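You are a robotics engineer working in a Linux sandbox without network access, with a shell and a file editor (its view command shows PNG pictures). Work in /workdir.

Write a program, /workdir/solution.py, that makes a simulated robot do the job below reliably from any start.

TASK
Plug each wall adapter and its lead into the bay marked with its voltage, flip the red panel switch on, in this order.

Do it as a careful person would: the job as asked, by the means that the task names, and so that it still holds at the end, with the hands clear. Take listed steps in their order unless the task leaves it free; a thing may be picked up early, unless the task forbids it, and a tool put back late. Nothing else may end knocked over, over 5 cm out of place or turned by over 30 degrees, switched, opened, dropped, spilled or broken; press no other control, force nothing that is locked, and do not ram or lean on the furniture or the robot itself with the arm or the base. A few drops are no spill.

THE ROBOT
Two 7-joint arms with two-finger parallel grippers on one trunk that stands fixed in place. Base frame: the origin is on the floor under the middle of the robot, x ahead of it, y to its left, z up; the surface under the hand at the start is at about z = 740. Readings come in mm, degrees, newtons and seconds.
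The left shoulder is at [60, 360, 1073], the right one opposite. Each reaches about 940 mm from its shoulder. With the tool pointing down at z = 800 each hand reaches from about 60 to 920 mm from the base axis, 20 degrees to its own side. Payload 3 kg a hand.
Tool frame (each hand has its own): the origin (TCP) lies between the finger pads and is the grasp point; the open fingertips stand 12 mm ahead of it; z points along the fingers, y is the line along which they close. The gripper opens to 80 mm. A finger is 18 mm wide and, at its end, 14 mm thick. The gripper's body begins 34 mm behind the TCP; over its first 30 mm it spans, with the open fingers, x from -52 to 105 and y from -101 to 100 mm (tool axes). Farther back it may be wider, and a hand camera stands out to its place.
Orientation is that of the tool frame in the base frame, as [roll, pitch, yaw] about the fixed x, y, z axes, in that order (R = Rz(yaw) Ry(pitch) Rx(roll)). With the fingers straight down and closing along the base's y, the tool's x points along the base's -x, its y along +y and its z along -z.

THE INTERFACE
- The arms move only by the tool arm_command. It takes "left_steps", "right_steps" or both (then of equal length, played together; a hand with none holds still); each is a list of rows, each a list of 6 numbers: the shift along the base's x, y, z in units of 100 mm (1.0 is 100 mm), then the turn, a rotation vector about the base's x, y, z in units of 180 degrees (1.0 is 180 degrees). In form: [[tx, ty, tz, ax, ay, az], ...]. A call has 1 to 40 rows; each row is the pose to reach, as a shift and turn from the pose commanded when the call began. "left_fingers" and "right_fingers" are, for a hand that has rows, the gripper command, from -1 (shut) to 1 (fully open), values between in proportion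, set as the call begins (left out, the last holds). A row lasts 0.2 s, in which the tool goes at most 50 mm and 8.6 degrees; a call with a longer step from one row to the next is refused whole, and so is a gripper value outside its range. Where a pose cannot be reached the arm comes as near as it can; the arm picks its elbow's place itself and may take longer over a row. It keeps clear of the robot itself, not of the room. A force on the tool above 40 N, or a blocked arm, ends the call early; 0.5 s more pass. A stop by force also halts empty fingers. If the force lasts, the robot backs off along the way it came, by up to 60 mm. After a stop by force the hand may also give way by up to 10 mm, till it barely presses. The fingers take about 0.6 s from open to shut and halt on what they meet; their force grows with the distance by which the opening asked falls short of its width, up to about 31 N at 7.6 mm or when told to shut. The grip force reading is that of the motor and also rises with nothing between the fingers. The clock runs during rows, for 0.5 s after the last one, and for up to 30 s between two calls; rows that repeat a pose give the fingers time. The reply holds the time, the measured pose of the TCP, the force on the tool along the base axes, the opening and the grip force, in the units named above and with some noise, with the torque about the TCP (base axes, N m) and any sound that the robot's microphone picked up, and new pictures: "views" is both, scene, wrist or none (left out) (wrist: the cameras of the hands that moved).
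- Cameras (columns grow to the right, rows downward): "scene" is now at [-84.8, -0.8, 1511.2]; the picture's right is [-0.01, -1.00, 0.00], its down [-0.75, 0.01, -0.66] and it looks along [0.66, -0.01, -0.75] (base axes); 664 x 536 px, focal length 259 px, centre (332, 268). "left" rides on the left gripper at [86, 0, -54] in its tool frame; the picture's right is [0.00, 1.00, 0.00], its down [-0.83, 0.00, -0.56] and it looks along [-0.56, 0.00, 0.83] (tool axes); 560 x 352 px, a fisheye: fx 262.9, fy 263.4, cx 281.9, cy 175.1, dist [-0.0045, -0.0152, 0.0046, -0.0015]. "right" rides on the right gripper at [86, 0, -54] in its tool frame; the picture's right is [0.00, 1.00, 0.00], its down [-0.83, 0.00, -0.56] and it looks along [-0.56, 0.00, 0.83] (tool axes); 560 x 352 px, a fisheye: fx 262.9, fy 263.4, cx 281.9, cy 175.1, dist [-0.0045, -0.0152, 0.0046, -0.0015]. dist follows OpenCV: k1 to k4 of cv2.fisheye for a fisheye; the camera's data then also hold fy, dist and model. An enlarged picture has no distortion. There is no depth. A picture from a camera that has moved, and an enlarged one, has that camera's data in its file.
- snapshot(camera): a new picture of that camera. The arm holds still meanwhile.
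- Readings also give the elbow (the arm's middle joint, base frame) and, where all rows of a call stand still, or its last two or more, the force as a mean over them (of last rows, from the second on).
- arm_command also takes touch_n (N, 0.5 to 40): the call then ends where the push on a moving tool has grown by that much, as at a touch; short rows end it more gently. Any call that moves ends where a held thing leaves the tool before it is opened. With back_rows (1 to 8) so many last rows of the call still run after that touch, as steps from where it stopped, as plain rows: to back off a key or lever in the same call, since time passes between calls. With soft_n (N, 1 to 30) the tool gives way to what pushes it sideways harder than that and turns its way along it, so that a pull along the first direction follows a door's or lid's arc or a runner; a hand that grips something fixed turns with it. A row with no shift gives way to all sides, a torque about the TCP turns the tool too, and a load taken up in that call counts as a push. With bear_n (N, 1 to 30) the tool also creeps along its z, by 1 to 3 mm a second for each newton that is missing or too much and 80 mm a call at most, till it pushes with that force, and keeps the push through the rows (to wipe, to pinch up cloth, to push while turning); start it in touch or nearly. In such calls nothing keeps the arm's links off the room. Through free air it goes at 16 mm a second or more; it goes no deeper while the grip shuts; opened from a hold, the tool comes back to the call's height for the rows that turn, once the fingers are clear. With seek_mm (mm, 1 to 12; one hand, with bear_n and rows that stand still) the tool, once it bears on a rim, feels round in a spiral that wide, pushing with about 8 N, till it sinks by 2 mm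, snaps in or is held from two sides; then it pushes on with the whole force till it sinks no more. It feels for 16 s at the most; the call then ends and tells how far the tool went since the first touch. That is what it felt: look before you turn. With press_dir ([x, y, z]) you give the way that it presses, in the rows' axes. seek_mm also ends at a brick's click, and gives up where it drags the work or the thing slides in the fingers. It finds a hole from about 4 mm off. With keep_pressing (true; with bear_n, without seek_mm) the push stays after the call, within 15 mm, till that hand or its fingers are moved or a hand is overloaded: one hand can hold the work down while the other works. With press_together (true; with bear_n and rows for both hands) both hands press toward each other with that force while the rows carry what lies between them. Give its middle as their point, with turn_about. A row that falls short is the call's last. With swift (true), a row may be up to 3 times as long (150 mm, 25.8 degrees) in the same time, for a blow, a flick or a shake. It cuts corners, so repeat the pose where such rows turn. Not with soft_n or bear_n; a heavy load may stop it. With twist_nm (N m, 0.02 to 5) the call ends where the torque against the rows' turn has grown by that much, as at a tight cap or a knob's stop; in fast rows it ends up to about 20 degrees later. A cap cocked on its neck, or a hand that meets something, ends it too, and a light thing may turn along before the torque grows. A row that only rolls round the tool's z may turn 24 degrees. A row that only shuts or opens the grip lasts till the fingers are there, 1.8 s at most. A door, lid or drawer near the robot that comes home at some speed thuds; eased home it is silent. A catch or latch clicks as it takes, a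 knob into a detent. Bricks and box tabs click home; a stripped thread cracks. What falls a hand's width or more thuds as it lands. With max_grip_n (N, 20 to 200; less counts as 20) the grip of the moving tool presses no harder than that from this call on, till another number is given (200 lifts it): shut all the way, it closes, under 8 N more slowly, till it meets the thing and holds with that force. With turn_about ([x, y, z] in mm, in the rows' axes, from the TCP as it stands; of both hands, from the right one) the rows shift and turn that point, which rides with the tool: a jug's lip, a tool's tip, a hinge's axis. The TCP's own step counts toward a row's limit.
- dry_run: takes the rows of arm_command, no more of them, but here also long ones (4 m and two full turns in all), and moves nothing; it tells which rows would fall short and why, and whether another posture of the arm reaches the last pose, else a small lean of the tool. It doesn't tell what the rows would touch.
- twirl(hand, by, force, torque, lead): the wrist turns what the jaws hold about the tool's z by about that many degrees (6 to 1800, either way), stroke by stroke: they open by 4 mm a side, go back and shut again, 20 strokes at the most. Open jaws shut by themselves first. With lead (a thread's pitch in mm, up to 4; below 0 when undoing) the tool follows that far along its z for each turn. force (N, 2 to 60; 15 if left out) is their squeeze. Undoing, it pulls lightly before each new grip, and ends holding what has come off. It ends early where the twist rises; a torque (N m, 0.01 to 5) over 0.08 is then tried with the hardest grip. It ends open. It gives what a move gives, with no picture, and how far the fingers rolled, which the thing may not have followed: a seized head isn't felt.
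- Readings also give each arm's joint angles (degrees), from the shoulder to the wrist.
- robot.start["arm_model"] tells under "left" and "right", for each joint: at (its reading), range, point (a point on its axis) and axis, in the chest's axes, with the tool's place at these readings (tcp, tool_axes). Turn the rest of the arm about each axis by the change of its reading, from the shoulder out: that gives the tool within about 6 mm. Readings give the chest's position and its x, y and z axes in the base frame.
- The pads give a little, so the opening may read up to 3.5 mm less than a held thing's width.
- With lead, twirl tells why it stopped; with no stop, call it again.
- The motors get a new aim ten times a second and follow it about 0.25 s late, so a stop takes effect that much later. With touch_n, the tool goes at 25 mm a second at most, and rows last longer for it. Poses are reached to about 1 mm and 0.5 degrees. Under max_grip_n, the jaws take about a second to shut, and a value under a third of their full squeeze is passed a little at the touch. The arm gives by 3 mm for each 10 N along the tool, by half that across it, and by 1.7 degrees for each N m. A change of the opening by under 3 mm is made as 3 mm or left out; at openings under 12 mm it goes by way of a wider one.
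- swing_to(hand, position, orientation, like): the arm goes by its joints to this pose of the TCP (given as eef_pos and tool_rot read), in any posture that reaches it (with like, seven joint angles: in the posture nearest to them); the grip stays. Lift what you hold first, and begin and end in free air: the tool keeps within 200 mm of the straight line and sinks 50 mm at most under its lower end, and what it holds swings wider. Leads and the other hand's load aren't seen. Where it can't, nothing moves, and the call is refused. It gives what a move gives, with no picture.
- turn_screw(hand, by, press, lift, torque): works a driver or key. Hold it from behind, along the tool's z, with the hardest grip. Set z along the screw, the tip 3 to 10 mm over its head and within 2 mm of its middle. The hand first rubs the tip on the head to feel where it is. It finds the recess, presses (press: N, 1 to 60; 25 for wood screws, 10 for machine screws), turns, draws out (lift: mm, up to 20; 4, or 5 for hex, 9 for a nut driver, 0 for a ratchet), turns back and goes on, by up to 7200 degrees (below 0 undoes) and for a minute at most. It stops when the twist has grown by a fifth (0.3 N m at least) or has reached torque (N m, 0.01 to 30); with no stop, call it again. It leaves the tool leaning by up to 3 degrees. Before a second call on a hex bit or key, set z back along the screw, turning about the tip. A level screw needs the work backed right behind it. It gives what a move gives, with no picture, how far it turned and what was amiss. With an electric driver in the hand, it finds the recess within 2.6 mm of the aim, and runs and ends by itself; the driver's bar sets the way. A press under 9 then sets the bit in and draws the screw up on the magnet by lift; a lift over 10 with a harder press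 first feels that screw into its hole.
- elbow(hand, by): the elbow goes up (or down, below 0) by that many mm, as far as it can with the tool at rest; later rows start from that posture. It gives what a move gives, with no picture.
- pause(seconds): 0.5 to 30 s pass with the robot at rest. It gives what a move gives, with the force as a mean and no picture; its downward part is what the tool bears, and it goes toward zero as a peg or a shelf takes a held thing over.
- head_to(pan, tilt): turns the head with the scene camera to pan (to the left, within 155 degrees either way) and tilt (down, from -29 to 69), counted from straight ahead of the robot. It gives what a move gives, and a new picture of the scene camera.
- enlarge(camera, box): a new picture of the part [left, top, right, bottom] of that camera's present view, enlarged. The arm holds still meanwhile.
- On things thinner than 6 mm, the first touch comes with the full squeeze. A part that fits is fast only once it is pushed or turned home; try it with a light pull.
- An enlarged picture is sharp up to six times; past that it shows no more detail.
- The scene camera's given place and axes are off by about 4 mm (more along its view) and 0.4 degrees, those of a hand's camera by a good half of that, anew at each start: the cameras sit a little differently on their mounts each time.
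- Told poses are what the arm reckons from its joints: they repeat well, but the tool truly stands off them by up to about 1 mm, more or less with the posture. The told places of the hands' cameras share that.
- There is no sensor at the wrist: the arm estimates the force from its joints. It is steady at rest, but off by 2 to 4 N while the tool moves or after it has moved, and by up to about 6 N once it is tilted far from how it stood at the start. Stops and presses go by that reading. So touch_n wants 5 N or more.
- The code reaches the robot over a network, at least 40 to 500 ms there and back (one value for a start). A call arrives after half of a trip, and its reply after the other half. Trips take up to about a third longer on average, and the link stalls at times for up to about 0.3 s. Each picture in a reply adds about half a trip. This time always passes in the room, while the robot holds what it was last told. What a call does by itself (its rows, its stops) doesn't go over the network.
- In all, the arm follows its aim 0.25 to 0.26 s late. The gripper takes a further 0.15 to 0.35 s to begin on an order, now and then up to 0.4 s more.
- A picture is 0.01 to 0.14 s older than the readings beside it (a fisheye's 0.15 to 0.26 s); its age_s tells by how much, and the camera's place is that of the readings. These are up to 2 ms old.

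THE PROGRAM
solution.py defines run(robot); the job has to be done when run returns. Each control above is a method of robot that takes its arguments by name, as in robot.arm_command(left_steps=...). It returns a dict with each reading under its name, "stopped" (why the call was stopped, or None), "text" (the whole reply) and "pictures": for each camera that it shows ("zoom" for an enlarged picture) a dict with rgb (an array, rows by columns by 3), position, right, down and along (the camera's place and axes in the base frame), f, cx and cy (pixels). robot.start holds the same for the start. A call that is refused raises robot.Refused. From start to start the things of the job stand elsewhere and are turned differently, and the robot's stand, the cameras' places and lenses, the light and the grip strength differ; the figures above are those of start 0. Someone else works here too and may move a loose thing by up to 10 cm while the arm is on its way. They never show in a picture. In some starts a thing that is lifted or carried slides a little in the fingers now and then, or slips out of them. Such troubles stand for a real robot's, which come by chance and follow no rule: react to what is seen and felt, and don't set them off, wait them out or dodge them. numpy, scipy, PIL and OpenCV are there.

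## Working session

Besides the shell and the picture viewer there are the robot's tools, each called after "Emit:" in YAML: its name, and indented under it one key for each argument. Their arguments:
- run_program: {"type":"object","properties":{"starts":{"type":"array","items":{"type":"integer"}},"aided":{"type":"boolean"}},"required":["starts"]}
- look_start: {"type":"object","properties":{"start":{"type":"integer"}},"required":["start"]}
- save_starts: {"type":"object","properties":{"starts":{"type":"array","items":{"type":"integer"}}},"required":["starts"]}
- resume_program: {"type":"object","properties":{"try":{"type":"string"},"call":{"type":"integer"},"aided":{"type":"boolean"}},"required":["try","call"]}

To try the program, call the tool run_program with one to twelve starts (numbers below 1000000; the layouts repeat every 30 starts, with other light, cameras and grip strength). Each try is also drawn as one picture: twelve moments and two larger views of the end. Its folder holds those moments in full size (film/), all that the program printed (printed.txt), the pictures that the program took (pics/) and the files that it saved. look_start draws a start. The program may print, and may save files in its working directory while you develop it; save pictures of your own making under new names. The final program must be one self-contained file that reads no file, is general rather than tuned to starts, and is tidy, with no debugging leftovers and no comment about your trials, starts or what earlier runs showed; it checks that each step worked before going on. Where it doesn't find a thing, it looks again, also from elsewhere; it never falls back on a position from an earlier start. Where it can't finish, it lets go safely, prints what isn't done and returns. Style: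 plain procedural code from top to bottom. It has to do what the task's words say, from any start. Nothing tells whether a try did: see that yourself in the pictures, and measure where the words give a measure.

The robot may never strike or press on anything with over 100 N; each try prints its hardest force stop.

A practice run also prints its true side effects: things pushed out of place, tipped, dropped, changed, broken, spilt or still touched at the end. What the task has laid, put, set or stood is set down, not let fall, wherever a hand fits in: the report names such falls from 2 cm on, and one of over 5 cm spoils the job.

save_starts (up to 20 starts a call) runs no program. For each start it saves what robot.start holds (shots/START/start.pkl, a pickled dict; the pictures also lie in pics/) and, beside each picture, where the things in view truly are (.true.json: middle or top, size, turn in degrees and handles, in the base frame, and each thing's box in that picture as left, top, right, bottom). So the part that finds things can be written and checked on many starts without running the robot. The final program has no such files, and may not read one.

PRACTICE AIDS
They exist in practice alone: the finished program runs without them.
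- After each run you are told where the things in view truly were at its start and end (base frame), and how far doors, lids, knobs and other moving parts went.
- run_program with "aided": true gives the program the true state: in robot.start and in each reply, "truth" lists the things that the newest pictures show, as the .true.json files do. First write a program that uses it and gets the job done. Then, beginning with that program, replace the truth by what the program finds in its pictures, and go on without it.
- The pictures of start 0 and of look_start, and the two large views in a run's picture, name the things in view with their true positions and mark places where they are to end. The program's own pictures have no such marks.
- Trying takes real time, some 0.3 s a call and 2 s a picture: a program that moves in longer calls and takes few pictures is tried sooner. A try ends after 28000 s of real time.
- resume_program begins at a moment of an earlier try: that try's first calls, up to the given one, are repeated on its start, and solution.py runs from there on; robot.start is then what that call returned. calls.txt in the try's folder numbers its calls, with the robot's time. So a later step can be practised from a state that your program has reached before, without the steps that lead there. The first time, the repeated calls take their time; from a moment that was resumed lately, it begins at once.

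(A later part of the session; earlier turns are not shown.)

View /workdir/shots/0/pics/000_scene.png

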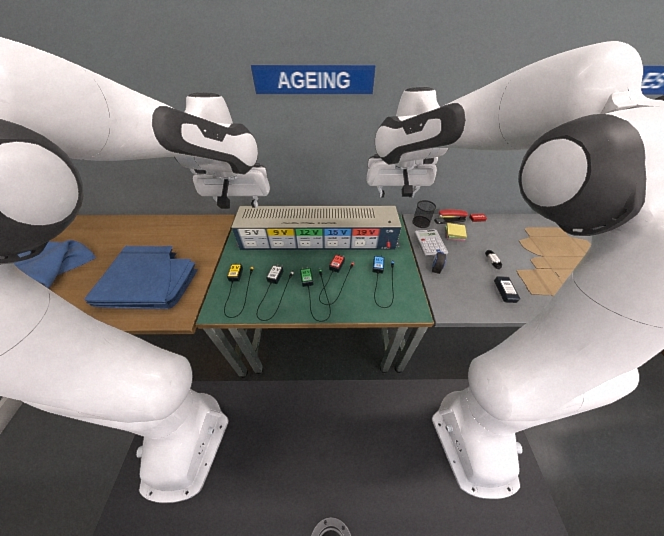

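```bash
cd /workdir; mkdir -p dev; python3 -c "
import cv2, numpy as np
ims=[]
for s in range(20):
    im=cv2.imread(f'shots/{s}/pics/000_scene.png')
    c=im[170:370,170:490]
    c=cv2.resize(c,None,fx=1.5,fy=1.5,interpolation=cv2.INTER_CUBIC)
    cv2.putText(c,str(s),(5,20),0,0.7,(0,255,255),2)
    ims.append(c)
rows=[np.hstack(ims[i:i+4]) for i in range(0,20,4)]
cv2.imwrite('dev/m_scene.png',np.vstack(rows))
"
python3 -c "
import json,pickle
for s in range(20):
    d=json.load(open(f'shots/{s}/pics/000_scene.true.json'))
    st=pickle.load(open(f'shots/{s}/start.pkl','rb'))
    print(s, st['left_eef_pos'], st['right_eef_pos'], st['pictures']['scene']['position'], st['head pan, tilt'], st['chest position'], st['pictures']['scene']['f'], st['pictures']['left']['f'], st['pictures']['right']['f'])
    for t in d['things']:
        if 'adapter' in t['name'] or 'plug' in t['name']: print('    ',t['name'],t['centre'],t['size'],t['yaw'],t['tilt'])
        elif 'switch' in t['name']: print('    ',t)
"
```

```text
0 [580.9, 274.7, 1052.6] [638.6, -215.5, 1049.1] [-8.4800e+01 -8.0000e-01  1.5112e+03] [-0.6, 48.5] [-0.1, -0.2, 1072.9] 258.9 262.9 262.9
     five volt wall adapter [553.0, 208.0, 754.0] [42.0, 28.0, 99.0] -104.0 90
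     five volt barrel plug [556.0, 149.0, 745.0] [11.0, 11.0, 45.0] -104.0 90
     nine volt wall adapter [563.0, 362.0, 754.0] [42.0, 28.0, 99.0] -90.0 90
     nine volt barrel plug [581.0, 306.0, 745.0] [11.0, 11.0, 45.0] -90.0 90
     twelve volt wall adapter [538.0, 88.0, 754.0] [42.0, 28.0, 99.0] -79.0 90
     twelve volt barrel plug [566.0, 36.0, 746.0] [11.0, 11.0, 45.0] -79.0 89
     fifteen volt wall adapter [601.0, -193.0, 754.0] [42.0, 28.0, 99.0] -100.0 90
     fifteen volt barrel plug [609.0, -251.0, 745.0] [11.0, 11.0, 45.0] -100.0 90
     nineteen volt wall adapter [608.0, -30.0, 754.0] [42.0, 28.0, 99.0] -113.0 90
     nineteen volt barrel plug [603.0, -88.0, 745.0] [11.0, 11.0, 45.0] -113.0 90
     {'name': 'red panel switch', 'centre': [674.0, -237.0, 792.0], 'handles': [[670.0, -237.0, 791.0]], 'moves': 'turns', 'axis': [0.0, 1.0, 0.0], 'pivot': [695.0, -237.0, 802.0], 'now': -25.0, 'shut_open': [-25.0, 25.0]}
1 [465.7, 240.6, 1127.4] [637.2, -218.9, 1074.8] [ -86.3   13.8 1510.9] [10.0, 48.8] [-0.0, -0.1, 1072.8] 285.8 262.9 262.9
     five volt wall adapter [534.0, 200.0, 754.0] [42.0, 28.0, 99.0] -91.0 90
     five volt barrel plug [551.0, 144.0, 745.0] [11.0, 11.0, 45.0] -91.0 90
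     nine volt wall adapter [563.0, 360.0, 754.0] [42.0, 28.0, 99.0] -61.0 90
     nine volt barrel plug [605.0, 320.0, 745.0] [11.0, 11.0, 45.0] -61.0 90
     twelve volt wall adapter [614.0, 95.0, 754.0] [42.0, 28.0, 99.0] -87.0 90
     twelve volt barrel plug [635.0, 40.0, 745.0] [11.0, 11.0, 45.0] -87.0 90
     fifteen volt wall adapter [613.0, -178.0, 754.0] [42.0, 28.0, 99.0] -113.0 90
     fifteen volt barrel plug [597.0, -234.0, 745.0] [11.0, 11.0, 45.0] -107.0 90
     nineteen volt wall adapter [579.0, -58.0, 754.0] [42.0, 28.0, 99.0] -76.0 90
     nineteen volt barrel plug [609.0, -108.0, 745.0] [11.0, 11.0, 45.0] -76.0 90
     {'name': 'red panel switch', 'centre': [674.0, -237.0, 792.0], 'handles': [[670.0, -237.0, 791.0]], 'moves': 'turns', 'axis': [0.0, 1.0, 0.0], 'pivot': [695.0, -237.0, 802.0], 'now': -25.0, 'shut_open': [-25.0, 25.0], 'box': [438, 247, 442, 257]}
2 [582.8, 225.1, 1075.4] [472.1, -218.1, 1081.2] [ -87.    12.6 1509.6] [9.3, 49.7] [0.2, 0.1, 1073.2] 331.2 262.9 262.9
     five volt wall adapter [492.0, 199.0, 754.0] [42.0, 28.0, 99.0] -89.0 90
     five volt barrel plug [510.0, 143.0, 745.0] [11.0, 11.0, 45.0] -89.0 90
     nine volt wall adapter [479.0, 368.0, 754.0] [42.0, 28.0, 99.0] -111.0 90
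     nine volt barrel plug [476.0, 309.0, 745.0] [11.0, 11.0, 45.0] -111.0 90
     twelve volt wall adapter [510.0, 92.0, 754.0] [42.0, 28.0, 99.0] -85.0 90
     twelve volt barrel plug [532.0, 38.0, 745.0] [11.0, 11.0, 45.0] -85.0 90
     fifteen volt wall adapter [507.0, -142.0, 754.0] [42.0, 28.0, 99.0] -106.0 90
     fifteen volt barrel plug [509.0, -201.0, 745.0] [11.0, 11.0, 45.0] -106.0 90
     nineteen volt wall adapter [523.0, -27.0, 754.0] [42.0, 28.0, 99.0] -84.0 90
     nineteen volt barrel plug [546.0, -81.0, 745.0] [11.0, 11.0, 45.0] -84.0 90
     {'name': 'red panel switch', 'centre': [574.0, -237.0, 792.0], 'handles': [[570.0, -237.0, 791.0]], 'moves': 'turns', 'axis': [0.0, 1.0, 0.0], 'pivot': [595.0, -237.0, 802.0], 'now': -25.0, 'shut_open': [-25.0, 25.0], 'box': [457, 258, 461, 270]}
3 [472.8, 344.6, 1060.3] [508.7, -67.6, 1128.7] [ -88.9   20.5 1509.2] [15.2, 50.0] [0.1, -0.0, 1072.9] 287.8 262.9 262.9
     five volt wall adapter [544.0, 311.0, 754.0] [42.0, 28.0, 99.0] -100.0 90
     five volt barrel plug [551.0, 253.0, 745.0] [11.0, 11.0, 45.0] -100.0 90
     nine volt wall adapter [541.0, 457.0, 754.0] [42.0, 28.0, 99.0] -71.0 90
     nine volt barrel plug [576.0, 410.0, 745.0] [11.0, 11.0, 45.0] -71.0 90
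     twelve volt wall adapter [554.0, 196.0, 754.0] [42.0, 28.0, 99.0] -95.0 90
     twelve volt barrel plug [568.0, 139.0, 745.0] [11.0, 11.0, 45.0] -95.0 90
     fifteen volt wall adapter [540.0, -91.0, 754.0] [42.0, 28.0, 99.0] -77.0 90
     fifteen volt barrel plug [569.0, -142.0, 745.0] [11.0, 11.0, 45.0] -77.0 90
     nineteen volt wall adapter [544.0, 70.0, 754.0] [42.0, 28.0, 99.0] -67.0 90
     nineteen volt barrel plug [582.0, 26.0, 745.0] [11.0, 11.0, 45.0] -67.0 90
     {'name': 'red panel switch', 'centre': [624.0, -137.0, 792.0], 'handles': [[621.0, -137.0, 791.0]], 'moves': 'turns', 'axis': [0.0, 1.0, 0.0], 'pivot': [645.0, -137.0, 802.0], 'now': -25.0, 'shut_open': [-25.0, 25.0], 'box': [427, 252, 432, 262]}
4 [574.5, 109.8, 1093.7] [461.3, -271.6, 1078.0] [ -86.4    1.9 1508.9] [1.4, 50.2] [-0.1, 0.0, 1072.8] 316.5 262.9 262.9
     five volt wall adapter [457.0, 164.0, 754.0] [42.0, 28.0, 99.0] -90.0 90
     five volt barrel plug [475.0, 108.0, 745.0] [11.0, 11.0, 45.0] -90.0 90
     nine volt wall adapter [527.0, 317.0, 754.0] [42.0, 28.0, 99.0] -101.0 90
     nine volt barrel plug [534.0, 258.0, 745.0] [11.0, 11.0, 45.0] -101.0 90
     twelve volt wall adapter [527.0, 60.0, 754.0] [42.0, 28.0, 99.0] -94.0 90
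     twelve volt barrel plug [541.0, 3.0, 745.0] [11.0, 11.0, 45.0] -94.0 90
     fifteen volt wall adapter [534.0, -251.0, 754.0] [42.0, 28.0, 99.0] -119.0 90
     fifteen volt barrel plug [523.0, -309.0, 745.0] [11.0, 11.0, 45.0] -119.0 90
     nineteen volt wall adapter [539.0, -52.0, 754.0] [42.0, 28.0, 99.0] -99.0 90
     nineteen volt barrel plug [548.0, -110.0, 745.0] [11.0, 11.0, 45.0] -99.0 90
     {'name': 'red panel switch', 'centre': [624.0, -287.0, 792.0], 'handles': [[620.0, -287.0, 791.0]], 'moves': 'turns', 'axis': [0.0, 1.0, 0.0], 'pivot': [645.0, -287.0, 802.0], 'now': -25.0, 'shut_open': [-25.0, 25.0], 'box': [429, 234, 433, 245]}
5 [606.5, 210.9, 1064.0] [542.3, -260.3, 1052.1] [-8.4600e+01 -8.0000e-01  1.5116e+03] [-0.5, 48.2] [0.0, 0.0, 1073.1] 285.5 262.9 262.9
     five volt wall adapter [484.0, 150.0, 754.0] [42.0, 28.0, 99.0] -64.0 90
     five volt barrel plug [525.0, 108.0, 745.0] [11.0, 11.0, 45.0] -64.0 90
     nine volt wall adapter [579.0, 249.0, 754.0] [42.0, 28.0, 99.0] -104.0 90
     nine volt barrel plug [583.0, 190.0, 745.0] [11.0, 11.0, 45.0] -104.0 90
     twelve volt wall adapter [607.0, 55.0, 754.0] [42.0, 28.0, 99.0] -88.0 90
     twelve volt barrel plug [627.0, -1.0, 745.0] [11.0, 11.0, 45.0] -88.0 90
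     fifteen volt wall adapter [570.0, -210.0, 754.0] [42.0, 28.0, 99.0] -97.0 90
     fifteen volt barrel plug [581.0, -268.0, 745.0] [11.0, 11.0, 45.0] -97.0 90
     nineteen volt wall adapter [614.0, -64.0, 754.0] [42.0, 28.0, 99.0] -70.0 90
     nineteen volt barrel plug [650.0, -111.0, 745.0] [11.0, 11.0, 45.0] -70.0 90
     {'name': 'red panel switch', 'centre': [674.0, -287.0, 792.0], 'handles': [[671.0, -287.0, 791.0]], 'moves': 'turns', 'axis': [0.0, 1.0, 0.0], 'pivot': [695.0, -287.0, 802.0], 'now': -25.0, 'shut_open': [-25.0, 25.0]}
6 [630.9, 115.2, 1087.0] [578.1, -343.6, 1103.5] [-8.56e+01 -4.00e-01  1.51e+03] [-0.3, 49.4] [0.0, -0.2, 1073.2] 274.0 262.9 262.9
     five volt wall adapter [492.0, 153.0, 754.0] [42.0, 28.0, 99.0] -88.0 90
     five volt barrel plug [511.0, 98.0, 745.0] [11.0, 11.0, 45.0] -88.0 90
     nine volt wall adapter [527.0, 294.0, 754.0] [42.0, 28.0, 99.0] -123.0 90
     nine volt barrel plug [512.0, 237.0, 745.0] [11.0, 11.0, 45.0] -123.0 90
     twelve volt wall adapter [575.0, 51.0, 754.0] [42.0, 28.0, 99.0] -94.0 90
     twelve volt barrel plug [589.0, -6.0, 745.0] [11.0, 11.0, 45.0] -94.0 90
     fifteen volt wall adapter [553.0, -261.0, 754.0] [42.0, 28.0, 99.0] -110.0 90
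     fifteen volt barrel plug [551.0, -319.0, 745.0] [11.0, 11.0, 45.0] -110.0 90
     nineteen volt wall adapter [485.0, -100.0, 754.0] [42.0, 28.0, 99.0] -79.0 90
     nineteen volt barrel plug [513.0, -151.0, 745.0] [11.0, 11.0, 45.0] -79.0 90
     {'name': 'red panel switch', 'centre': [624.0, -287.0, 792.0], 'handles': [[620.0, -287.0, 791.0]], 'moves': 'turns', 'axis': [0.0, 1.0, 0.0], 'pivot': [645.0, -287.0, 802.0], 'now': -25.0, 'shut_open': [-25.0, 25.0]}
7 [641.5, 217.3, 1076.4] [492.7, -257.8, 1153.4] [ -85.1   11.6 1512.1] [8.3, 47.8] [-0.0, 0.2, 1072.9] 276.8 262.9 262.9
     five volt wall adapter [615.0, 221.0, 754.0] [42.0, 28.0, 99.0] -95.0 90
     five volt barrel plug [628.0, 164.0, 745.0] [11.0, 11.0, 45.0] -95.0 90
     nine volt wall adapter [619.0, 331.0, 754.0] [42.0, 28.0, 99.0] -91.0 90
     nine volt barrel plug [635.0, 275.0, 745.0] [11.0, 11.0, 45.0] -91.0 90
     twelve volt wall adapter [559.0, 98.0, 754.0] [42.0, 28.0, 99.0] -88.0 90
     twelve volt barrel plug [578.0, 42.0, 745.0] [11.0, 11.0, 45.0] -88.0 90
     fifteen volt wall adapter [606.0, -161.0, 754.0] [42.0, 28.0, 99.0] -117.0 90
     fifteen volt barrel plug [596.0, -219.0, 745.0] [11.0, 11.0, 45.0] -117.0 90
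     nineteen volt wall adapter [564.0, -5.0, 754.0] [42.0, 28.0, 99.0] -86.0 90
     nineteen volt barrel plug [585.0, -60.0, 745.0] [11.0, 11.0, 45.0] -86.0 90
     {'name': 'red panel switch', 'centre': [674.0, -237.0, 792.0], 'handles': [[670.0, -237.0, 791.0]], 'moves': 'turns', 'axis': [0.0, 1.0, 0.0], 'pivot': [695.0, -237.0, 802.0], 'now': -25.0, 'shut_open': [-25.0, 25.0]}
8 [558.7, 222.7, 1130.1] [617.6, -261.9, 1088.2] [ -86.8    7.9 1508.8] [5.8, 50.3] [-0.1, 0.2, 1073.0] 320.9 262.9 262.9
     five volt wall adapter [458.0, 202.0, 754.0] [42.0, 28.0, 99.0] -75.0 90
     five volt barrel plug [490.0, 153.0, 745.0] [11.0, 11.0, 45.0] -75.0 90
     nine volt wall adapter [483.0, 360.0, 754.0] [42.0, 28.0, 99.0] -116.0 90
     nine volt barrel plug [474.0, 302.0, 745.0] [11.0, 11.0, 45.0] -116.0 90
     twelve volt wall adapter [467.0, 96.0, 754.0] [42.0, 28.0, 99.0] -81.0 90
     twelve volt barrel plug [494.0, 43.0, 745.0] [11.0, 11.0, 45.0] -81.0 90
     fifteen volt wall adapter [484.0, -195.0, 754.0] [42.0, 28.0, 99.0] -88.0 90
     fifteen volt barrel plug [504.0, -250.0, 745.0] [11.0, 11.0, 45.0] -88.0 90
     nineteen volt wall adapter [488.0, -14.0, 754.0] [42.0, 28.0, 99.0] -77.0 90
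     nineteen volt barrel plug [517.0, -65.0, 745.0] [11.0, 11.0, 45.0] -77.0 90
     {'name': 'red panel switch', 'centre': [574.0, -237.0, 792.0], 'handles': [[570.0, -237.0, 791.0]], 'moves': 'turns', 'axis': [0.0, 1.0, 0.0], 'pivot': [595.0, -237.0, 802.0], 'now': -25.0, 'shut_open': [-25.0, 25.0], 'box': [433, 254, 437, 266]}
9 [505.9, 221.7, 1142.9] [579.6, -229.2, 1061.5] [-8.5200e+01  6.0000e-01  1.5106e+03] [0.4, 48.9] [-0.0, 0.0, 1073.0] 263.5 262.9 262.9
     five volt wall adapter [579.0, 202.0, 754.0] [42.0, 28.0, 99.0] -66.0 90
     five volt barrel plug [618.0, 158.0, 745.0] [11.0, 11.0, 45.0] -66.0 90
     nine volt wall adapter [601.0, 378.0, 754.0] [42.0, 28.0, 99.0] -105.0 90
     nine volt barrel plug [603.0, 319.0, 745.0] [11.0, 11.0, 45.0] -105.0 90
     twelve volt wall adapter [526.0, 101.0, 754.0] [42.0, 28.0, 99.0] -95.0 90
     twelve volt barrel plug [539.0, 43.0, 745.0] [11.0, 11.0, 45.0] -95.0 90
     fifteen volt wall adapter [539.0, -136.0, 754.0] [42.0, 28.0, 99.0] -54.0 90
     fifteen volt barrel plug [587.0, -170.0, 745.0] [11.0, 11.0, 45.0] -54.0 90
     nineteen volt wall adapter [596.0, -6.0, 754.0] [42.0, 28.0, 99.0] -93.0 90
     nineteen volt barrel plug [610.0, -63.0, 745.0] [11.0, 11.0, 45.0] -93.0 90
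     {'name': 'red panel switch', 'centre': [674.0, -237.0, 792.0], 'handles': [[670.0, -237.0, 791.0]], 'moves': 'turns', 'axis': [0.0, 1.0, 0.0], 'pivot': [695.0, -237.0, 802.0], 'now': -25.0, 'shut_open': [-25.0, 25.0]}
10 [508.3, 153.1, 1109.2] [512.1, -340.1, 1130.4] [-8.4100e+01  3.0000e-01  1.5123e+03] [0.2, 47.7] [-0.0, -0.1, 1073.0] 302.4 262.9 262.9
     five volt wall adapter [614.0, 171.0, 754.0] [42.0, 28.0, 99.0] -83.0 90
     five volt barrel plug [639.0, 117.0, 745.0] [11.0, 11.0, 45.0] -83.0 90
     nine volt wall adapter [528.0, 288.0, 754.0] [42.0, 28.0, 99.0] -96.0 90
     nine volt barrel plug [540.0, 230.0, 745.0] [11.0, 11.0, 45.0] -96.0 90
     twelve volt wall adapter [569.0, 53.0, 754.0] [42.0, 28.0, 99.0] -78.0 90
     twelve volt barrel plug [597.0, 2.0, 745.0] [11.0, 11.0, 45.0] -78.0 90
     fifteen volt wall adapter [592.0, -218.0, 754.0] [42.0, 28.0, 99.0] -89.0 90
     fifteen volt barrel plug [611.0, -274.0, 745.0] [11.0, 11.0, 45.0] -89.0 90
     nineteen volt wall adapter [579.0, -97.0, 754.0] [42.0, 28.0, 99.0] -52.0 90
     nineteen volt barrel plug [628.0, -131.0, 745.0] [11.0, 11.0, 45.0] -52.0 90
     {'name': 'red panel switch', 'centre': [674.0, -287.0, 792.0], 'handles': [[671.0, -287.0, 791.0]], 'moves': 'turns', 'axis': [0.0, 1.0, 0.0], 'pivot': [695.0, -287.0, 802.0], 'now': -25.0, 'shut_open': [-25.0, 25.0]}
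11 [644.6, 141.5, 1075.7] [445.4, -256.1, 1070.5] [ -88.3   -3.2 1506.5] [-2.5, 52.0] [-0.1, -0.1, 1072.9] 308.7 262.9 262.9
     five volt wall adapter [438.0, 171.0, 754.0] [42.0, 28.0, 99.0] -97.0 90
     five volt barrel plug [449.0, 114.0, 745.0] [11.0, 11.0, 45.0] -97.0 90
     nine volt wall adapter [519.0, 288.0, 754.0] [42.0, 28.0, 99.0] -117.0 90
     nine volt barrel plug [510.0, 230.0, 745.0] [11.0, 11.0, 45.0] -117.0 90
     twelve volt wall adapter [439.0, 51.0, 754.0] [42.0, 28.0, 99.0] -94.0 90
     twelve volt barrel plug [453.0, -6.0, 745.0] [11.0, 11.0, 45.0] -94.0 90
     fifteen volt wall adapter [462.0, -240.0, 754.0] [42.0, 28.0, 99.0] -59.0 90
     fifteen volt barrel plug [506.0, -279.0, 745.0] [11.0, 11.0, 45.0] -59.0 90
     nineteen volt wall adapter [447.0, -57.0, 754.0] [42.0, 28.0, 99.0] -92.0 90
     nineteen volt barrel plug [463.0, -114.0, 745.0] [11.0, 11.0, 45.0] -92.0 90
     {'name': 'red panel switch', 'centre': [574.0, -287.0, 792.0], 'handles': [[570.0, -287.0, 791.0]], 'moves': 'turns', 'axis': [0.0, 1.0, 0.0], 'pivot': [595.0, -287.0, 802.0], 'now': -25.0, 'shut_open': [-25.0, 25.0], 'box': [411, 233, 415, 244]}
12 [638.3, 246.5, 1135.9] [588.4, -275.7, 1114.2] [ -85.8    6.4 1510.2] [4.7, 49.3] [-0.0, -0.1, 1073.0] 278.6 262.9 262.9
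     five volt wall adapter [579.0, 207.0, 754.0] [42.0, 28.0, 99.0] -93.0 90
     five volt barrel plug [593.0, 150.0, 745.0] [11.0, 11.0, 45.0] -93.0 90
     nine volt wall adapter [452.0, 304.0, 754.0] [42.0, 28.0, 99.0] -79.0 90
     nine volt barrel plug [480.0, 253.0, 745.0] [11.0, 11.0, 45.0] -79.0 90
     twelve volt wall adapter [603.0, 102.0, 754.0] [42.0, 28.0, 99.0] -94.0 90
     twelve volt barrel plug [617.0, 45.0, 745.0] [11.0, 11.0, 45.0] -94.0 90
     fifteen volt wall adapter [541.0, -121.0, 754.0] [42.0, 28.0, 99.0] -102.0 90
     fifteen volt barrel plug [547.0, -180.0, 745.0] [11.0, 11.0, 45.0] -102.0 90
     nineteen volt wall adapter [595.0, -7.0, 754.0] [42.0, 28.0, 99.0] -94.0 90
     nineteen volt barrel plug [609.0, -64.0, 745.0] [11.0, 11.0, 45.0] -94.0 90
     {'name': 'red panel switch', 'centre': [674.0, -237.0, 792.0], 'handles': [[671.0, -237.0, 791.0]], 'moves': 'turns', 'axis': [0.0, 1.0, 0.0], 'pivot': [695.0, -237.0, 802.0], 'now': -25.0, 'shut_open': [-25.0, 25.0]}
13 [527.9, 98.0, 1060.3] [566.1, -374.0, 1138.8] [-8.4400e+01  8.0000e-01  1.5119e+03] [0.6, 48.1] [0.1, -0.0, 1073.0] 292.7 262.9 262.9
     five volt wall adapter [554.0, 108.0, 754.0] [42.0, 28.0, 99.0] -79.0 90
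     five volt barrel plug [582.0, 57.0, 745.0] [11.0, 11.0, 45.0] -79.0 90
     nine volt wall adapter [566.0, 251.0, 754.0] [42.0, 28.0, 99.0] -99.0 90
     nine volt barrel plug [575.0, 193.0, 745.0] [11.0, 11.0, 45.0] -99.0 90
     twelve volt wall adapter [540.0, -1.0, 754.0] [42.0, 28.0, 99.0] -82.0 90
     twelve volt barrel plug [565.0, -54.0, 745.0] [11.0, 11.0, 45.0] -82.0 90
     fifteen volt wall adapter [566.0, -217.0, 754.0] [42.0, 28.0, 99.0] -96.0 90
     fifteen volt barrel plug [577.0, -275.0, 745.0] [11.0, 11.0, 45.0] -96.0 90
     nineteen volt wall adapter [536.0, -108.0, 754.0] [42.0, 28.0, 99.0] -84.0 90
     nineteen volt barrel plug [560.0, -162.0, 745.0] [11.0, 11.0, 45.0] -84.0 90
     {'name': 'red panel switch', 'centre': [674.0, -337.0, 792.0], 'handles': [[671.0, -337.0, 791.0]], 'moves': 'turns', 'axis': [0.0, 1.0, 0.0], 'pivot': [695.0, -337.0, 802.0], 'now': -25.0, 'shut_open': [-25.0, 25.0]}
14 [639.5, 134.2, 1093.3] [507.8, -333.7, 1127.7] [ -82.2    6.4 1515.9] [4.5, 45.2] [0.1, -0.0, 1073.2] 306.5 262.9 262.9
     five volt wall adapter [642.0, 164.0, 754.0] [42.0, 28.0, 99.0] -84.0 90
     five volt barrel plug [666.0, 110.0, 745.0] [11.0, 11.0, 45.0] -84.0 90
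     nine volt wall adapter [637.0, 316.0, 754.0] [42.0, 28.0, 99.0] -62.0 90
     nine volt barrel plug [679.0, 274.0, 745.0] [11.0, 11.0, 45.0] -62.0 90
     twelve volt wall adapter [612.0, 43.0, 754.0] [42.0, 28.0, 99.0] -94.0 90
     twelve volt barrel plug [625.0, -14.0, 745.0] [11.0, 11.0, 45.0] -94.0 90
     fifteen volt wall adapter [647.0, -195.0, 754.0] [42.0, 28.0, 99.0] -94.0 90
     fifteen volt barrel plug [661.0, -252.0, 745.0] [11.0, 11.0, 45.0] -94.0 90
     nineteen volt wall adapter [644.0, -82.0, 754.0] [42.0, 28.0, 99.0] -85.0 90
     nineteen volt barrel plug [667.0, -136.0, 745.0] [11.0, 11.0, 45.0] -85.0 90
     {'name': 'red panel switch', 'centre': [724.0, -287.0, 792.0], 'handles': [[721.0, -287.0, 791.0]], 'moves': 'turns', 'axis': [0.0, 1.0, 0.0], 'pivot': [745.0, -287.0, 802.0], 'now': -25.0, 'shut_open': [-25.0, 25.0]}
15 [481.4, 293.4, 1120.8] [551.5, -185.8, 1078.0] [-8.490e+01  1.200e+00  1.511e+03] [0.8, 48.6] [0.1, -0.0, 1072.9] 292.9 262.9 262.9
     five volt wall adapter [501.0, 255.0, 754.0] [42.0, 28.0, 99.0] -98.0 90
     five volt barrel plug [510.0, 197.0, 745.0] [11.0, 11.0, 45.0] -98.0 90
     nine volt wall adapter [541.0, 380.0, 754.0] [42.0, 28.0, 99.0] -75.0 90
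     nine volt barrel plug [572.0, 331.0, 745.0] [11.0, 11.0, 45.0] -75.0 90
     twelve volt wall adapter [548.0, 143.0, 754.0] [42.0, 28.0, 99.0] -91.0 90
     twelve volt barrel plug [564.0, 87.0, 745.0] [11.0, 11.0, 45.0] -91.0 90
     fifteen volt wall adapter [542.0, -132.0, 754.0] [42.0, 28.0, 99.0] -114.0 90
     fifteen volt barrel plug [535.0, -191.0, 745.0] [11.0, 11.0, 45.0] -114.0 90
     nineteen volt wall adapter [521.0, 10.0, 754.0] [42.0, 28.0, 99.0] -95.0 90
     nineteen volt barrel plug [533.0, -47.0, 745.0] [11.0, 11.0, 45.0] -95.0 90
     {'name': 'red panel switch', 'centre': [624.0, -187.0, 792.0], 'handles': [[620.0, -187.0, 791.0]], 'moves': 'turns', 'axis': [0.0, 1.0, 0.0], 'pivot': [645.0, -187.0, 802.0], 'now': -25.0, 'shut_open': [-25.0, 25.0]}
16 [615.5, 316.5, 1047.6] [579.6, -304.8, 1143.4] [ -87.9   -3.3 1506.9] [-2.5, 51.7] [0.1, 0.1, 1073.2] 295.1 262.9 262.9
     five volt wall adapter [444.0, 208.0, 754.0] [42.0, 28.0, 99.0] -98.0 90
     five volt barrel plug [454.0, 150.0, 745.0] [11.0, 11.0, 45.0] -98.0 90
     nine volt wall adapter [480.0, 315.0, 754.0] [42.0, 28.0, 99.0] -75.0 90
     nine volt barrel plug [512.0, 265.0, 745.0] [11.0, 11.0, 45.0] -76.0 90
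     twelve volt wall adapter [490.0, 91.0, 754.0] [42.0, 28.0, 99.0] -88.0 90
     twelve volt barrel plug [509.0, 36.0, 745.0] [11.0, 11.0, 45.0] -88.0 90
     fifteen volt wall adapter [476.0, -171.0, 754.0] [42.0, 28.0, 99.0] -60.0 90
     fifteen volt barrel plug [519.0, -210.0, 745.0] [11.0, 11.0, 45.0] -60.0 90
     nineteen volt wall adapter [508.0, -28.0, 754.0] [42.0, 28.0, 99.0] -68.0 90
     nineteen volt barrel plug [545.0, -73.0, 745.0] [11.0, 11.0, 45.0] -68.0 90
     {'name': 'red panel switch', 'centre': [574.0, -237.0, 792.0], 'handles': [[571.0, -237.0, 791.0]], 'moves': 'turns', 'axis': [0.0, 1.0, 0.0], 'pivot': [595.0, -237.0, 802.0], 'now': -25.0, 'shut_open': [-25.0, 25.0], 'box': [390, 237, 394, 247]}
17 [583.4, 139.3, 1151.1] [510.5, -327.9, 1114.5] [ -84.9    3.9 1511.3] [2.8, 48.5] [-0.1, 0.2, 1072.9] 325.3 262.9 262.9
     five volt wall adapter [569.0, 154.0, 754.0] [42.0, 28.0, 99.0] -95.0 90
     five volt barrel plug [581.0, 97.0, 745.0] [11.0, 11.0, 45.0] -95.0 90
     nine volt wall adapter [478.0, 268.0, 754.0] [42.0, 28.0, 99.0] -85.0 90
     nine volt barrel plug [500.0, 214.0, 745.0] [11.0, 11.0, 45.0] -85.0 90
     twelve volt wall adapter [559.0, 46.0, 754.0] [42.0, 28.0, 99.0] -86.0 90
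     twelve volt barrel plug [581.0, -8.0, 745.0] [11.0, 11.0, 45.0] -86.0 90
     fifteen volt wall adapter [563.0, -204.0, 754.0] [42.0, 28.0, 99.0] -124.0 90
     fifteen volt barrel plug [544.0, -261.0, 745.0] [11.0, 11.0, 45.0] -113.0 90
     nineteen volt wall adapter [562.0, -75.0, 754.0] [42.0, 28.0, 99.0] -70.0 90
     nineteen volt barrel plug [599.0, -121.0, 745.0] [11.0, 11.0, 45.0] -70.0 90
     {'name': 'red panel switch', 'centre': [674.0, -287.0, 792.0], 'handles': [[671.0, -287.0, 791.0]], 'moves': 'turns', 'axis': [0.0, 1.0, 0.0], 'pivot': [695.0, -287.0, 802.0], 'now': -25.0, 'shut_open': [-25.0, 25.0], 'box': [433, 238, 437, 249]}
18 [485.9, 189.7, 1139.0] [470.8, -265.1, 1127.1] [ -82.9    5.5 1514.5] [3.9, 46.2] [0.1, 0.1, 1073.2] 273.3 262.9 262.9
     five volt wall adapter [567.0, 202.0, 754.0] [42.0, 28.0, 99.0] -72.0 90
     five volt barrel plug [602.0, 154.0, 745.0] [11.0, 11.0, 45.0] -72.0 90
     nine volt wall adapter [591.0, 379.0, 754.0] [42.0, 28.0, 99.0] -74.0 90
     nine volt barrel plug [624.0, 330.0, 745.0] [11.0, 11.0, 45.0] -74.0 90
     twelve volt wall adapter [564.0, 97.0, 754.0] [42.0, 28.0, 99.0] -87.0 90
     twelve volt barrel plug [585.0, 42.0, 745.0] [11.0, 11.0, 45.0] -87.0 90
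     fifteen volt wall adapter [606.0, -188.0, 754.0] [42.0, 28.0, 99.0] -91.0 90
     fifteen volt barrel plug [624.0, -244.0, 745.0] [11.0, 11.0, 45.0] -91.0 90
     nineteen volt wall adapter [570.0, -76.0, 754.0] [42.0, 28.0, 99.0] -106.0 90
     nineteen volt barrel plug [571.0, -134.0, 745.0] [11.0, 11.0, 45.0] -106.0 90
     {'name': 'red panel switch', 'centre': [674.0, -237.0, 792.0], 'handles': [[671.0, -237.0, 791.0]], 'moves': 'turns', 'axis': [0.0, 1.0, 0.0], 'pivot': [695.0, -237.0, 802.0], 'now': -25.0, 'shut_open': [-25.0, 25.0]}
19 [645.5, 252.9, 1083.7] [506.3, -270.0, 1061.8] [ -81.5    4.7 1517. ] [3.3, 44.5] [0.1, -0.0, 1073.1] 325.9 262.9 262.9
     five volt wall adapter [611.0, 153.0, 754.0] [42.0, 28.0, 99.0] -76.0 90
     five volt barrel plug [641.0, 103.0, 745.0] [11.0, 11.0, 45.0] -76.0 90
     nine volt wall adapter [665.0, 297.0, 754.0] [42.0, 28.0, 99.0] -106.0 90
     nine volt barrel plug [667.0, 239.0, 745.0] [11.0, 11.0, 45.0] -106.0 90
     twelve volt wall adapter [627.0, 44.0, 754.0] [42.0, 28.0, 99.0] -87.0 90
     twelve volt barrel plug [647.0, -11.0, 745.0] [11.0, 11.0, 45.0] -87.0 90
     fifteen volt wall adapter [674.0, -247.0, 754.0] [42.0, 28.0, 99.0] -79.0 90
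     fifteen volt barrel plug [703.0, -299.0, 745.0] [11.0, 11.0, 45.0] -79.0 90
     nineteen volt wall adapter [670.0, -102.0, 754.0] [42.0, 28.0, 99.0] -101.0 90
     nineteen volt barrel plug [676.0, -160.0, 745.0] [11.0, 11.0, 45.0] -101.0 90
     {'name': 'red panel switch', 'centre': [724.0, -287.0, 792.0], 'handles': [[720.0, -287.0, 791.0]], 'moves': 'turns', 'axis': [0.0, 1.0, 0.0], 'pivot': [745.0, -287.0, 802.0], 'now': -25.0, 'shut_open': [-25.0, 25.0], 'box': [434, 251, 438, 262]}
```

View /workdir/dev/m_scene.png

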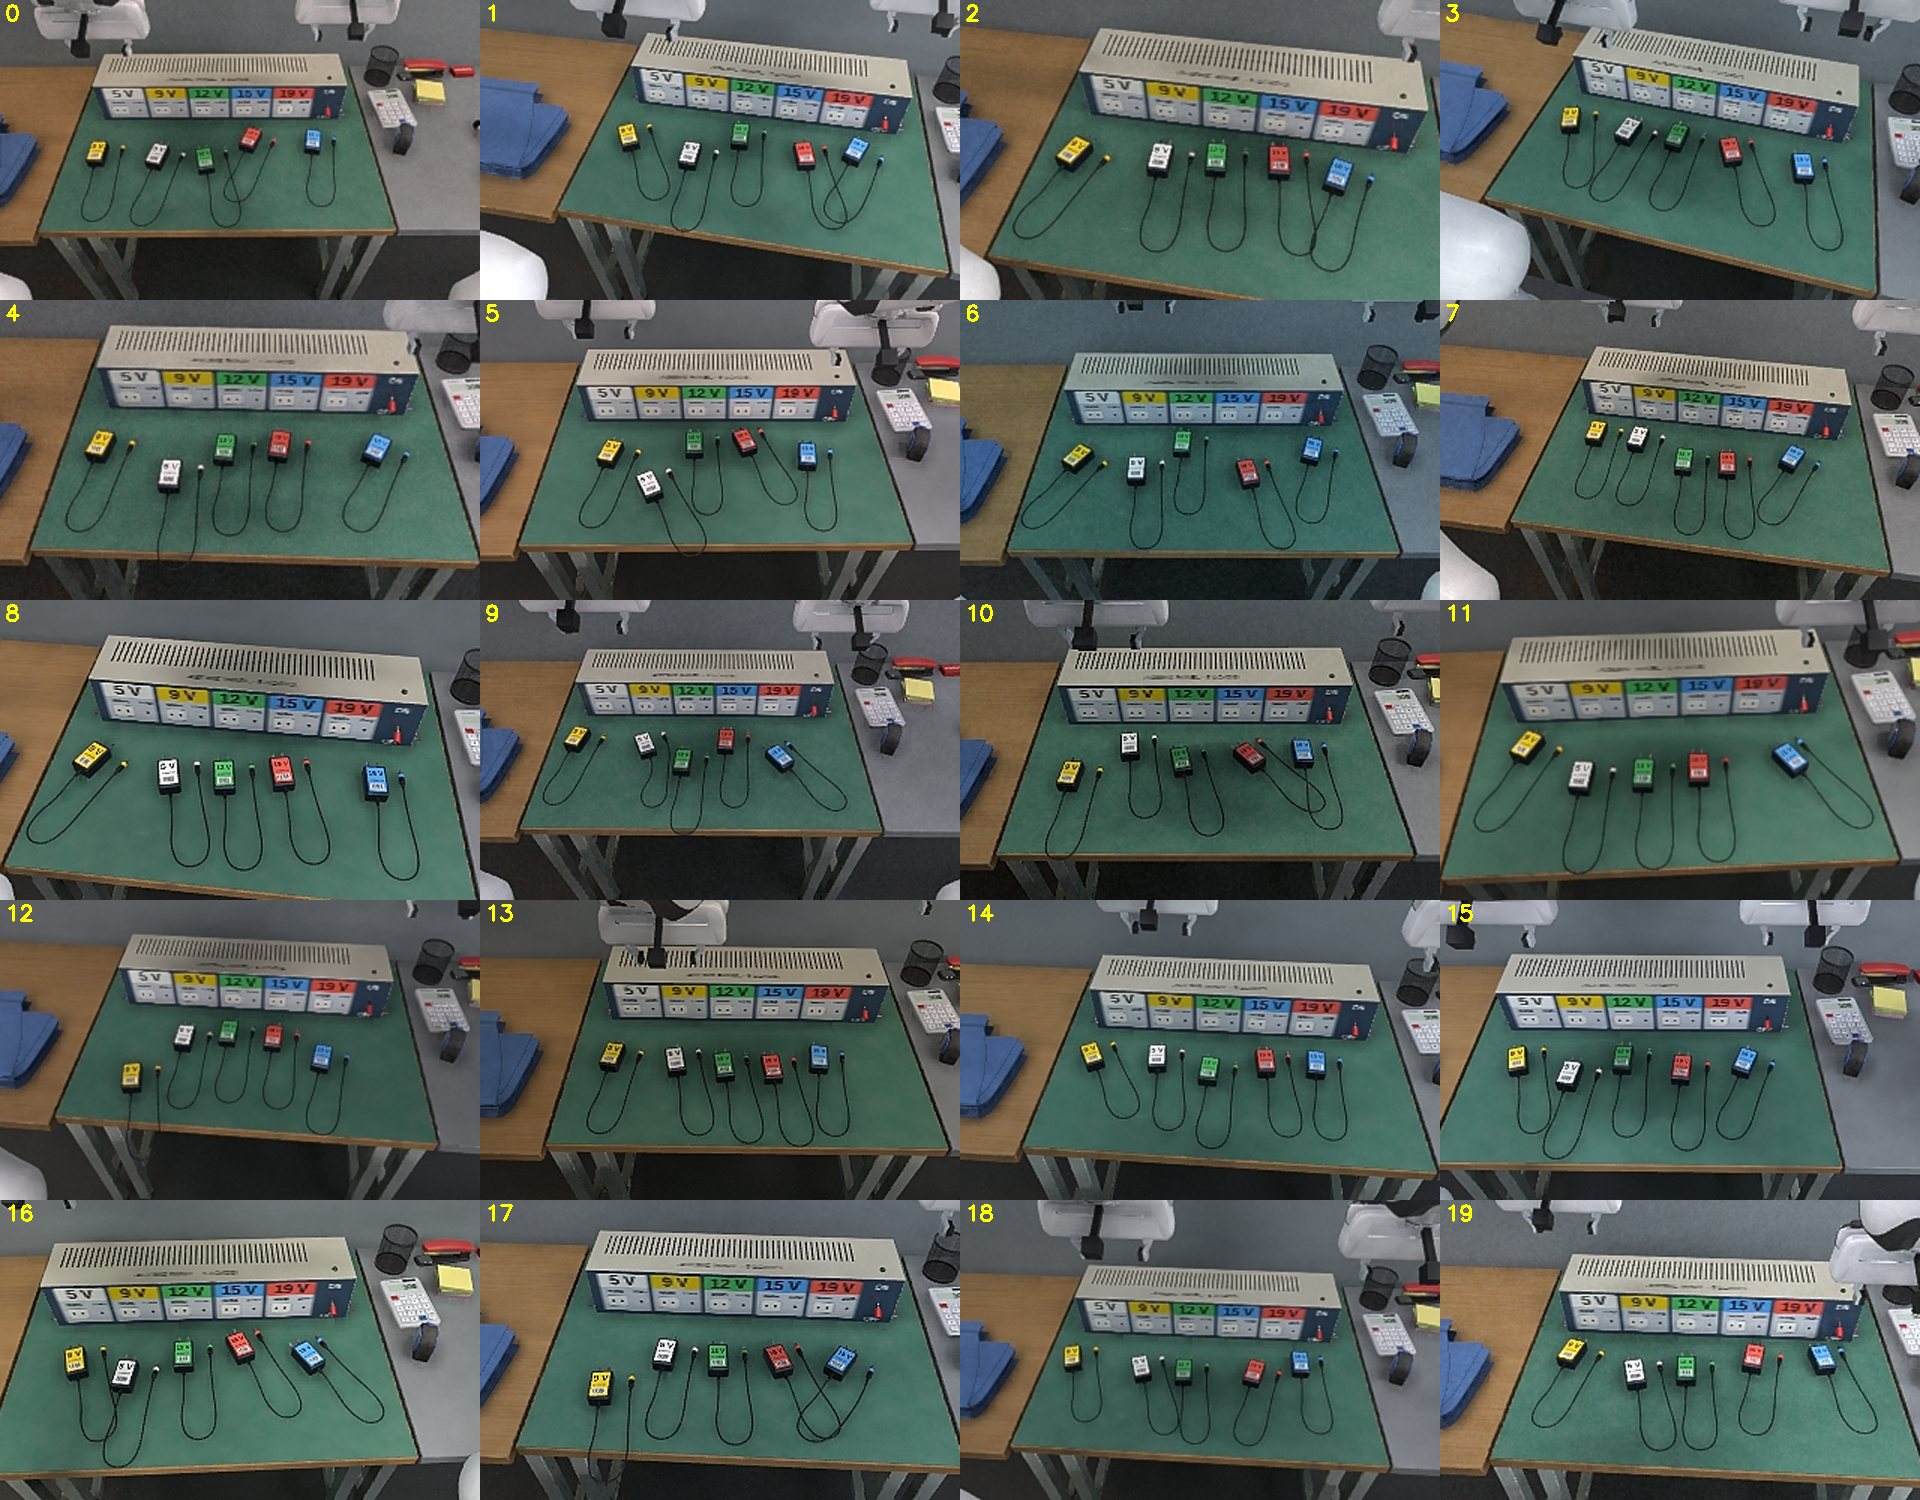

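```bash
cd /workdir; cat > dev/base.py <<'EOF'
import math, pickle
import numpy as np
import cv2
from scipy.spatial.transform import Rotation as Rot

def pose_of(rep, hand):
    return np.array(rep[hand + "_eef_pos"], float), Rot.from_euler("xyz", rep[hand + "_tool_rot"], degrees=True).as_matrix()

def tool_R(yaw=0.0, lean=0.0):
    down = np.diag([-1.0, 1.0, -1.0])
    return Rot.from_euler("z", yaw, degrees=True).as_matrix() @ Rot.from_euler("y", -lean, degrees=True).as_matrix() @ down

CMD = {}
def init(robot):
    for h in ("left", "right"):
        CMD[h] = pose_of(robot.start, h)

def go(robot, hand, p, R=None, step=40.0, hold=0, **kw):
    p0, R0 = CMD[hand]
    R = R0 if R is None else R
    d = np.array(p, float) - p0
    rv = Rot.from_matrix(R @ R0.T).as_rotvec(degrees=True)
    n = max(1, int(math.ceil(max(np.linalg.norm(d) / step, np.linalg.norm(rv) / 8.0))))
    rows = [list(d * k / n / 100) + list(rv * k / n / 180) for k in range(1, n + 1)]
    rows += [rows[-1]] * hold
    if "fingers" in kw: kw[hand + "_fingers"] = kw.pop("fingers")
    rep = robot.arm_command(**{hand + "_steps": rows}, **kw)
    CMD[hand] = (np.array(p, float), R)
    if rep["stopped"]:
        print("STOPPED", rep["stopped"])
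        CMD[hand] = pose_of(rep, hand)
    return rep
EOF
cat dev/base.py > solution.py; cat >> solution.py <<'EOF'

def run(robot):
    init(robot)
    print(robot.start.get("truth"))
    r = robot.enlarge(camera="scene", box=[230, 195, 410, 260])
    print({k: (v if k != 'rgb' else v.shape) for k, v in r["pictures"]["zoom"].items()})
    r = robot.enlarge(camera="scene", box=[320, 210, 410, 290])
    r = go(robot, "right", [590, -150, 900], tool_R(0, 20), hold=2, views="both")
    print(r["text"]); print(r.keys())
    r = go(robot, "right", [620, -150, 830], tool_R(0, 20), hold=2, views="both")
    print(r["text"])
    r = robot.enlarge(camera="right", box=[180, 100, 380, 300])
    print({k: (v if k != 'rgb' else v.shape) for k, v in r["pictures"]["zoom"].items()})
    r = robot.enlarge(camera="scene", box=[320, 180, 430, 290])
    r = go(robot, "right", [620, -210, 830], tool_R(0, 0), hold=2, views="both")
    r = robot.enlarge(camera="right", box=[200, 40, 380, 220])
    r = go(robot, "right", [580, -210, 830], tool_R(0, 0), hold=2, views="both")
    r = go(robot, "right", [580, -210, 900], tool_R(0, 0), hold=2)
    r = go(robot, "right", [560, -100, 900], tool_R(0, 0), hold=2)
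    r = go(robot, "left", [560, 220, 900], tool_R(-90, 0), hold=2)
    r = robot.enlarge(camera="scene", box=[220, 150, 400, 290])
    r = go(robot, "left", [560, 220, 960], tool_R(90, 50), hold=2, views="both")
    print(r["text"])
EOF
```

```text
(no output)
```

Emit:
run_program:
  starts: [0]
  aided: true

```text
start 0: the program ran to its end; ended at 22 s after 14 calls; force stops 0; side effects: none; picture: runs/002_start0/film.png
truly, at the start (base frame, mm): five volt lead middle [434.0, 205.0, 743.0]; five volt wall adapter middle [553.0, 208.0, 754.0], turned -104.0 degrees; five volt barrel plug middle [556.0, 149.0, 745.0], turned -104.0 degrees; nine volt lead middle [449.0, 330.0, 743.0]; nine volt wall adapter middle [563.0, 362.0, 754.0], turned -90.0 degrees; nine volt barrel plug middle [581.0, 306.0, 745.0], turned -90.0 degrees; twelve volt lead middle [432.0, 35.0, 744.0]; twelve volt wall adapter middle [538.0, 88.0, 754.0], turned -79.0 degrees; twelve volt barrel plug middle [566.0, 36.0, 746.0], turned -79.0 degrees; fifteen volt lead middle [483.0, -204.0, 743.0]; fifteen volt wall adapter middle [601.0, -193.0, 754.0], turned -100.0 degrees; fifteen volt barrel plug middle [609.0, -251.0, 745.0], turned -100.0 degrees; nineteen volt lead middle [490.0, -14.0, 744.0]; nineteen volt wall adapter middle [608.0, -30.0, 754.0], turned -113.0 degrees; nineteen volt barrel plug middle [603.0, -88.0, 745.0], turned -113.0 degrees; red panel switch middle [674.0, -237.0, 792.0], turned to -25.0 degrees (shut -25.0, open 25.0)
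truly, at the end (base frame, mm): five volt lead middle [434.0, 205.0, 743.0]; five volt wall adapter middle [553.0, 208.0, 754.0], turned -104.0 degrees; five volt barrel plug middle [556.0, 149.0, 745.0], turned -104.0 degrees; nine volt lead middle [449.0, 330.0, 743.0]; nine volt wall adapter middle [563.0, 362.0, 754.0], turned -90.0 degrees; nine volt barrel plug middle [581.0, 306.0, 745.0], turned -90.0 degrees; twelve volt lead middle [432.0, 35.0, 744.0]; twelve volt wall adapter middle [538.0, 88.0, 754.0], turned -79.0 degrees; twelve volt barrel plug middle [566.0, 36.0, 746.0], turned -79.0 degrees; fifteen volt lead middle [483.0, -204.0, 743.0]; fifteen volt wall adapter middle [601.0, -193.0, 754.0], turned -100.0 degrees; fifteen volt barrel plug middle [609.0, -251.0, 745.0], turned -100.0 degrees; nineteen volt lead middle [490.0, -14.0, 744.0]; nineteen volt wall adapter middle [608.0, -30.0, 754.0], turned -113.0 degrees; nineteen volt barrel plug middle [603.0, -88.0, 745.0], turned -113.0 degrees; red panel switch middle [674.0, -237.0, 792.0], turned to -25.0 degrees (shut -25.0, open 25.0)
truly, parts that move: red panel switch turns from -25 (shut) to 25 (open) degrees: -25 at the start, -25 to -25 on the way, -25 at the end
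 [[1.0, 0.0, 0.0], [0.0, 1.0, 0.0], [0.0, 0.0, 1.0]]
head pan, tilt: [-0.6, 48.5]
dict_keys(['stopped', 'text', 'time_s', 'left_eef_pos', 'left_tool_rot', 'left_ft_force', 'left_mean force', 'left_moment', 'left_width', 'left_grip_force', 'left_joint angles', 'left_elbow', 'right_eef_pos', 'right_tool_rot', 'right_ft_force', 'right_mean force', 'right_moment', 'right_width', 'right_grip_force', 'right_joint angles', 'right_elbow', "right joints allow a turn about the tool's z of", 'chest position', 'chest axes', 'head pan, tilt', 'truth', 'pictures'])
time_s: 4.3
left_eef_pos: [580.9, 274.9, 1052.6]
left_tool_rot: [180.0, 0.0, -180.0]
left_ft_force: [2.9, 2.9, -0.2]
left_mean force: [2.51, 1.76, -0.08]
left_moment: [-0.31, 0.19, 0.04]
left_width: 80.0
left_grip_force: 0.1
left_joint angles: [6.7, -2.3, 2.5, 124.1, 0.1, 58.1, 9.2]
left_elbow: [129.1, 348.0, 1392.0]
right_eef_pos: [620.0, -149.8, 830.0]
right_tool_rot: [-179.8, 20.0, -179.9]
right_ft_force: [-1.3, 3.6, -2.4]
right_mean force: [-0.59, 3.5, -2.32]
right_moment: [-0.35, -0.14, 0.05]
right_width: 80.0
right_grip_force: 0.1
right_joint angles: [23.3, 27.4, -5.3, 127.1, -31.7, 7.9, 49.7]
right_elbow: [264.1, -280.1, 1316.1]
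right joints allow a turn about the tool's z of: [140.0, -280.0]
chest position: [0.0, -0.2, 1072.9]
chest axes: [[1.0, 0.0, -0.0001], [0.0, 1.0, 0.0], [0.0001, 0.0, 1.0]]
head pan, tilt: [-0.6, 48.5]
{'position': array([ 520.6, -150.1,  851.5]), 'right': array([-3.0e-04,  1.0e+00, -4.1e-03]), 'down': array([0.5864, 0.0035, 0.81  ]), 'along': array([ 0.81  , -0.0022, -0.5864]), 'f': 640.4, 'cx': 285.8, 'cy': 204.0, 'age_s': 0.173, 'rgb': (560, 560, 3)}
time_s: 22.0
left_eef_pos: [559.6, 220.4, 959.8]
left_tool_rot: [180.0, 49.9, -90.0]
left_ft_force: [2.5, -0.4, -1.4]
left_mean force: [2.06, -0.46, -0.44]
left_moment: [0.25, 0.19, 0.31]
left_width: 80.0
left_grip_force: 0.1
left_joint angles: [89.9, 37.6, -66.6, 118.3, -12.3, 67.1, 118.7]
left_elbow: [135.9, 140.9, 1303.2]
right_eef_pos: [560.1, -99.8, 900.2]
right_tool_rot: [179.8, 0.1, 179.8]
right_ft_force: [-0.4, 2.4, -1.8]
right_mean force: [-0.31, 2.29, -2.01]
right_moment: [-0.31, -0.34, 0.19]
right_width: 80.0
right_grip_force: 0.1
right_joint angles: [7.7, 17.5, 19.8, 124.2, -9.1, 39.4, 33.9]
right_elbow: [224.0, -309.9, 1351.0]
left joints allow a turn about the tool's z of: [340.0, -40.0]
chest position: [-0.1, -0.2, 1072.9]
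chest axes: [[1.0, 0.0, 0.0], [0.0, 1.0, 0.0], [0.0, 0.0, 1.0]]
head pan, tilt: [-0.6, 48.5]
```

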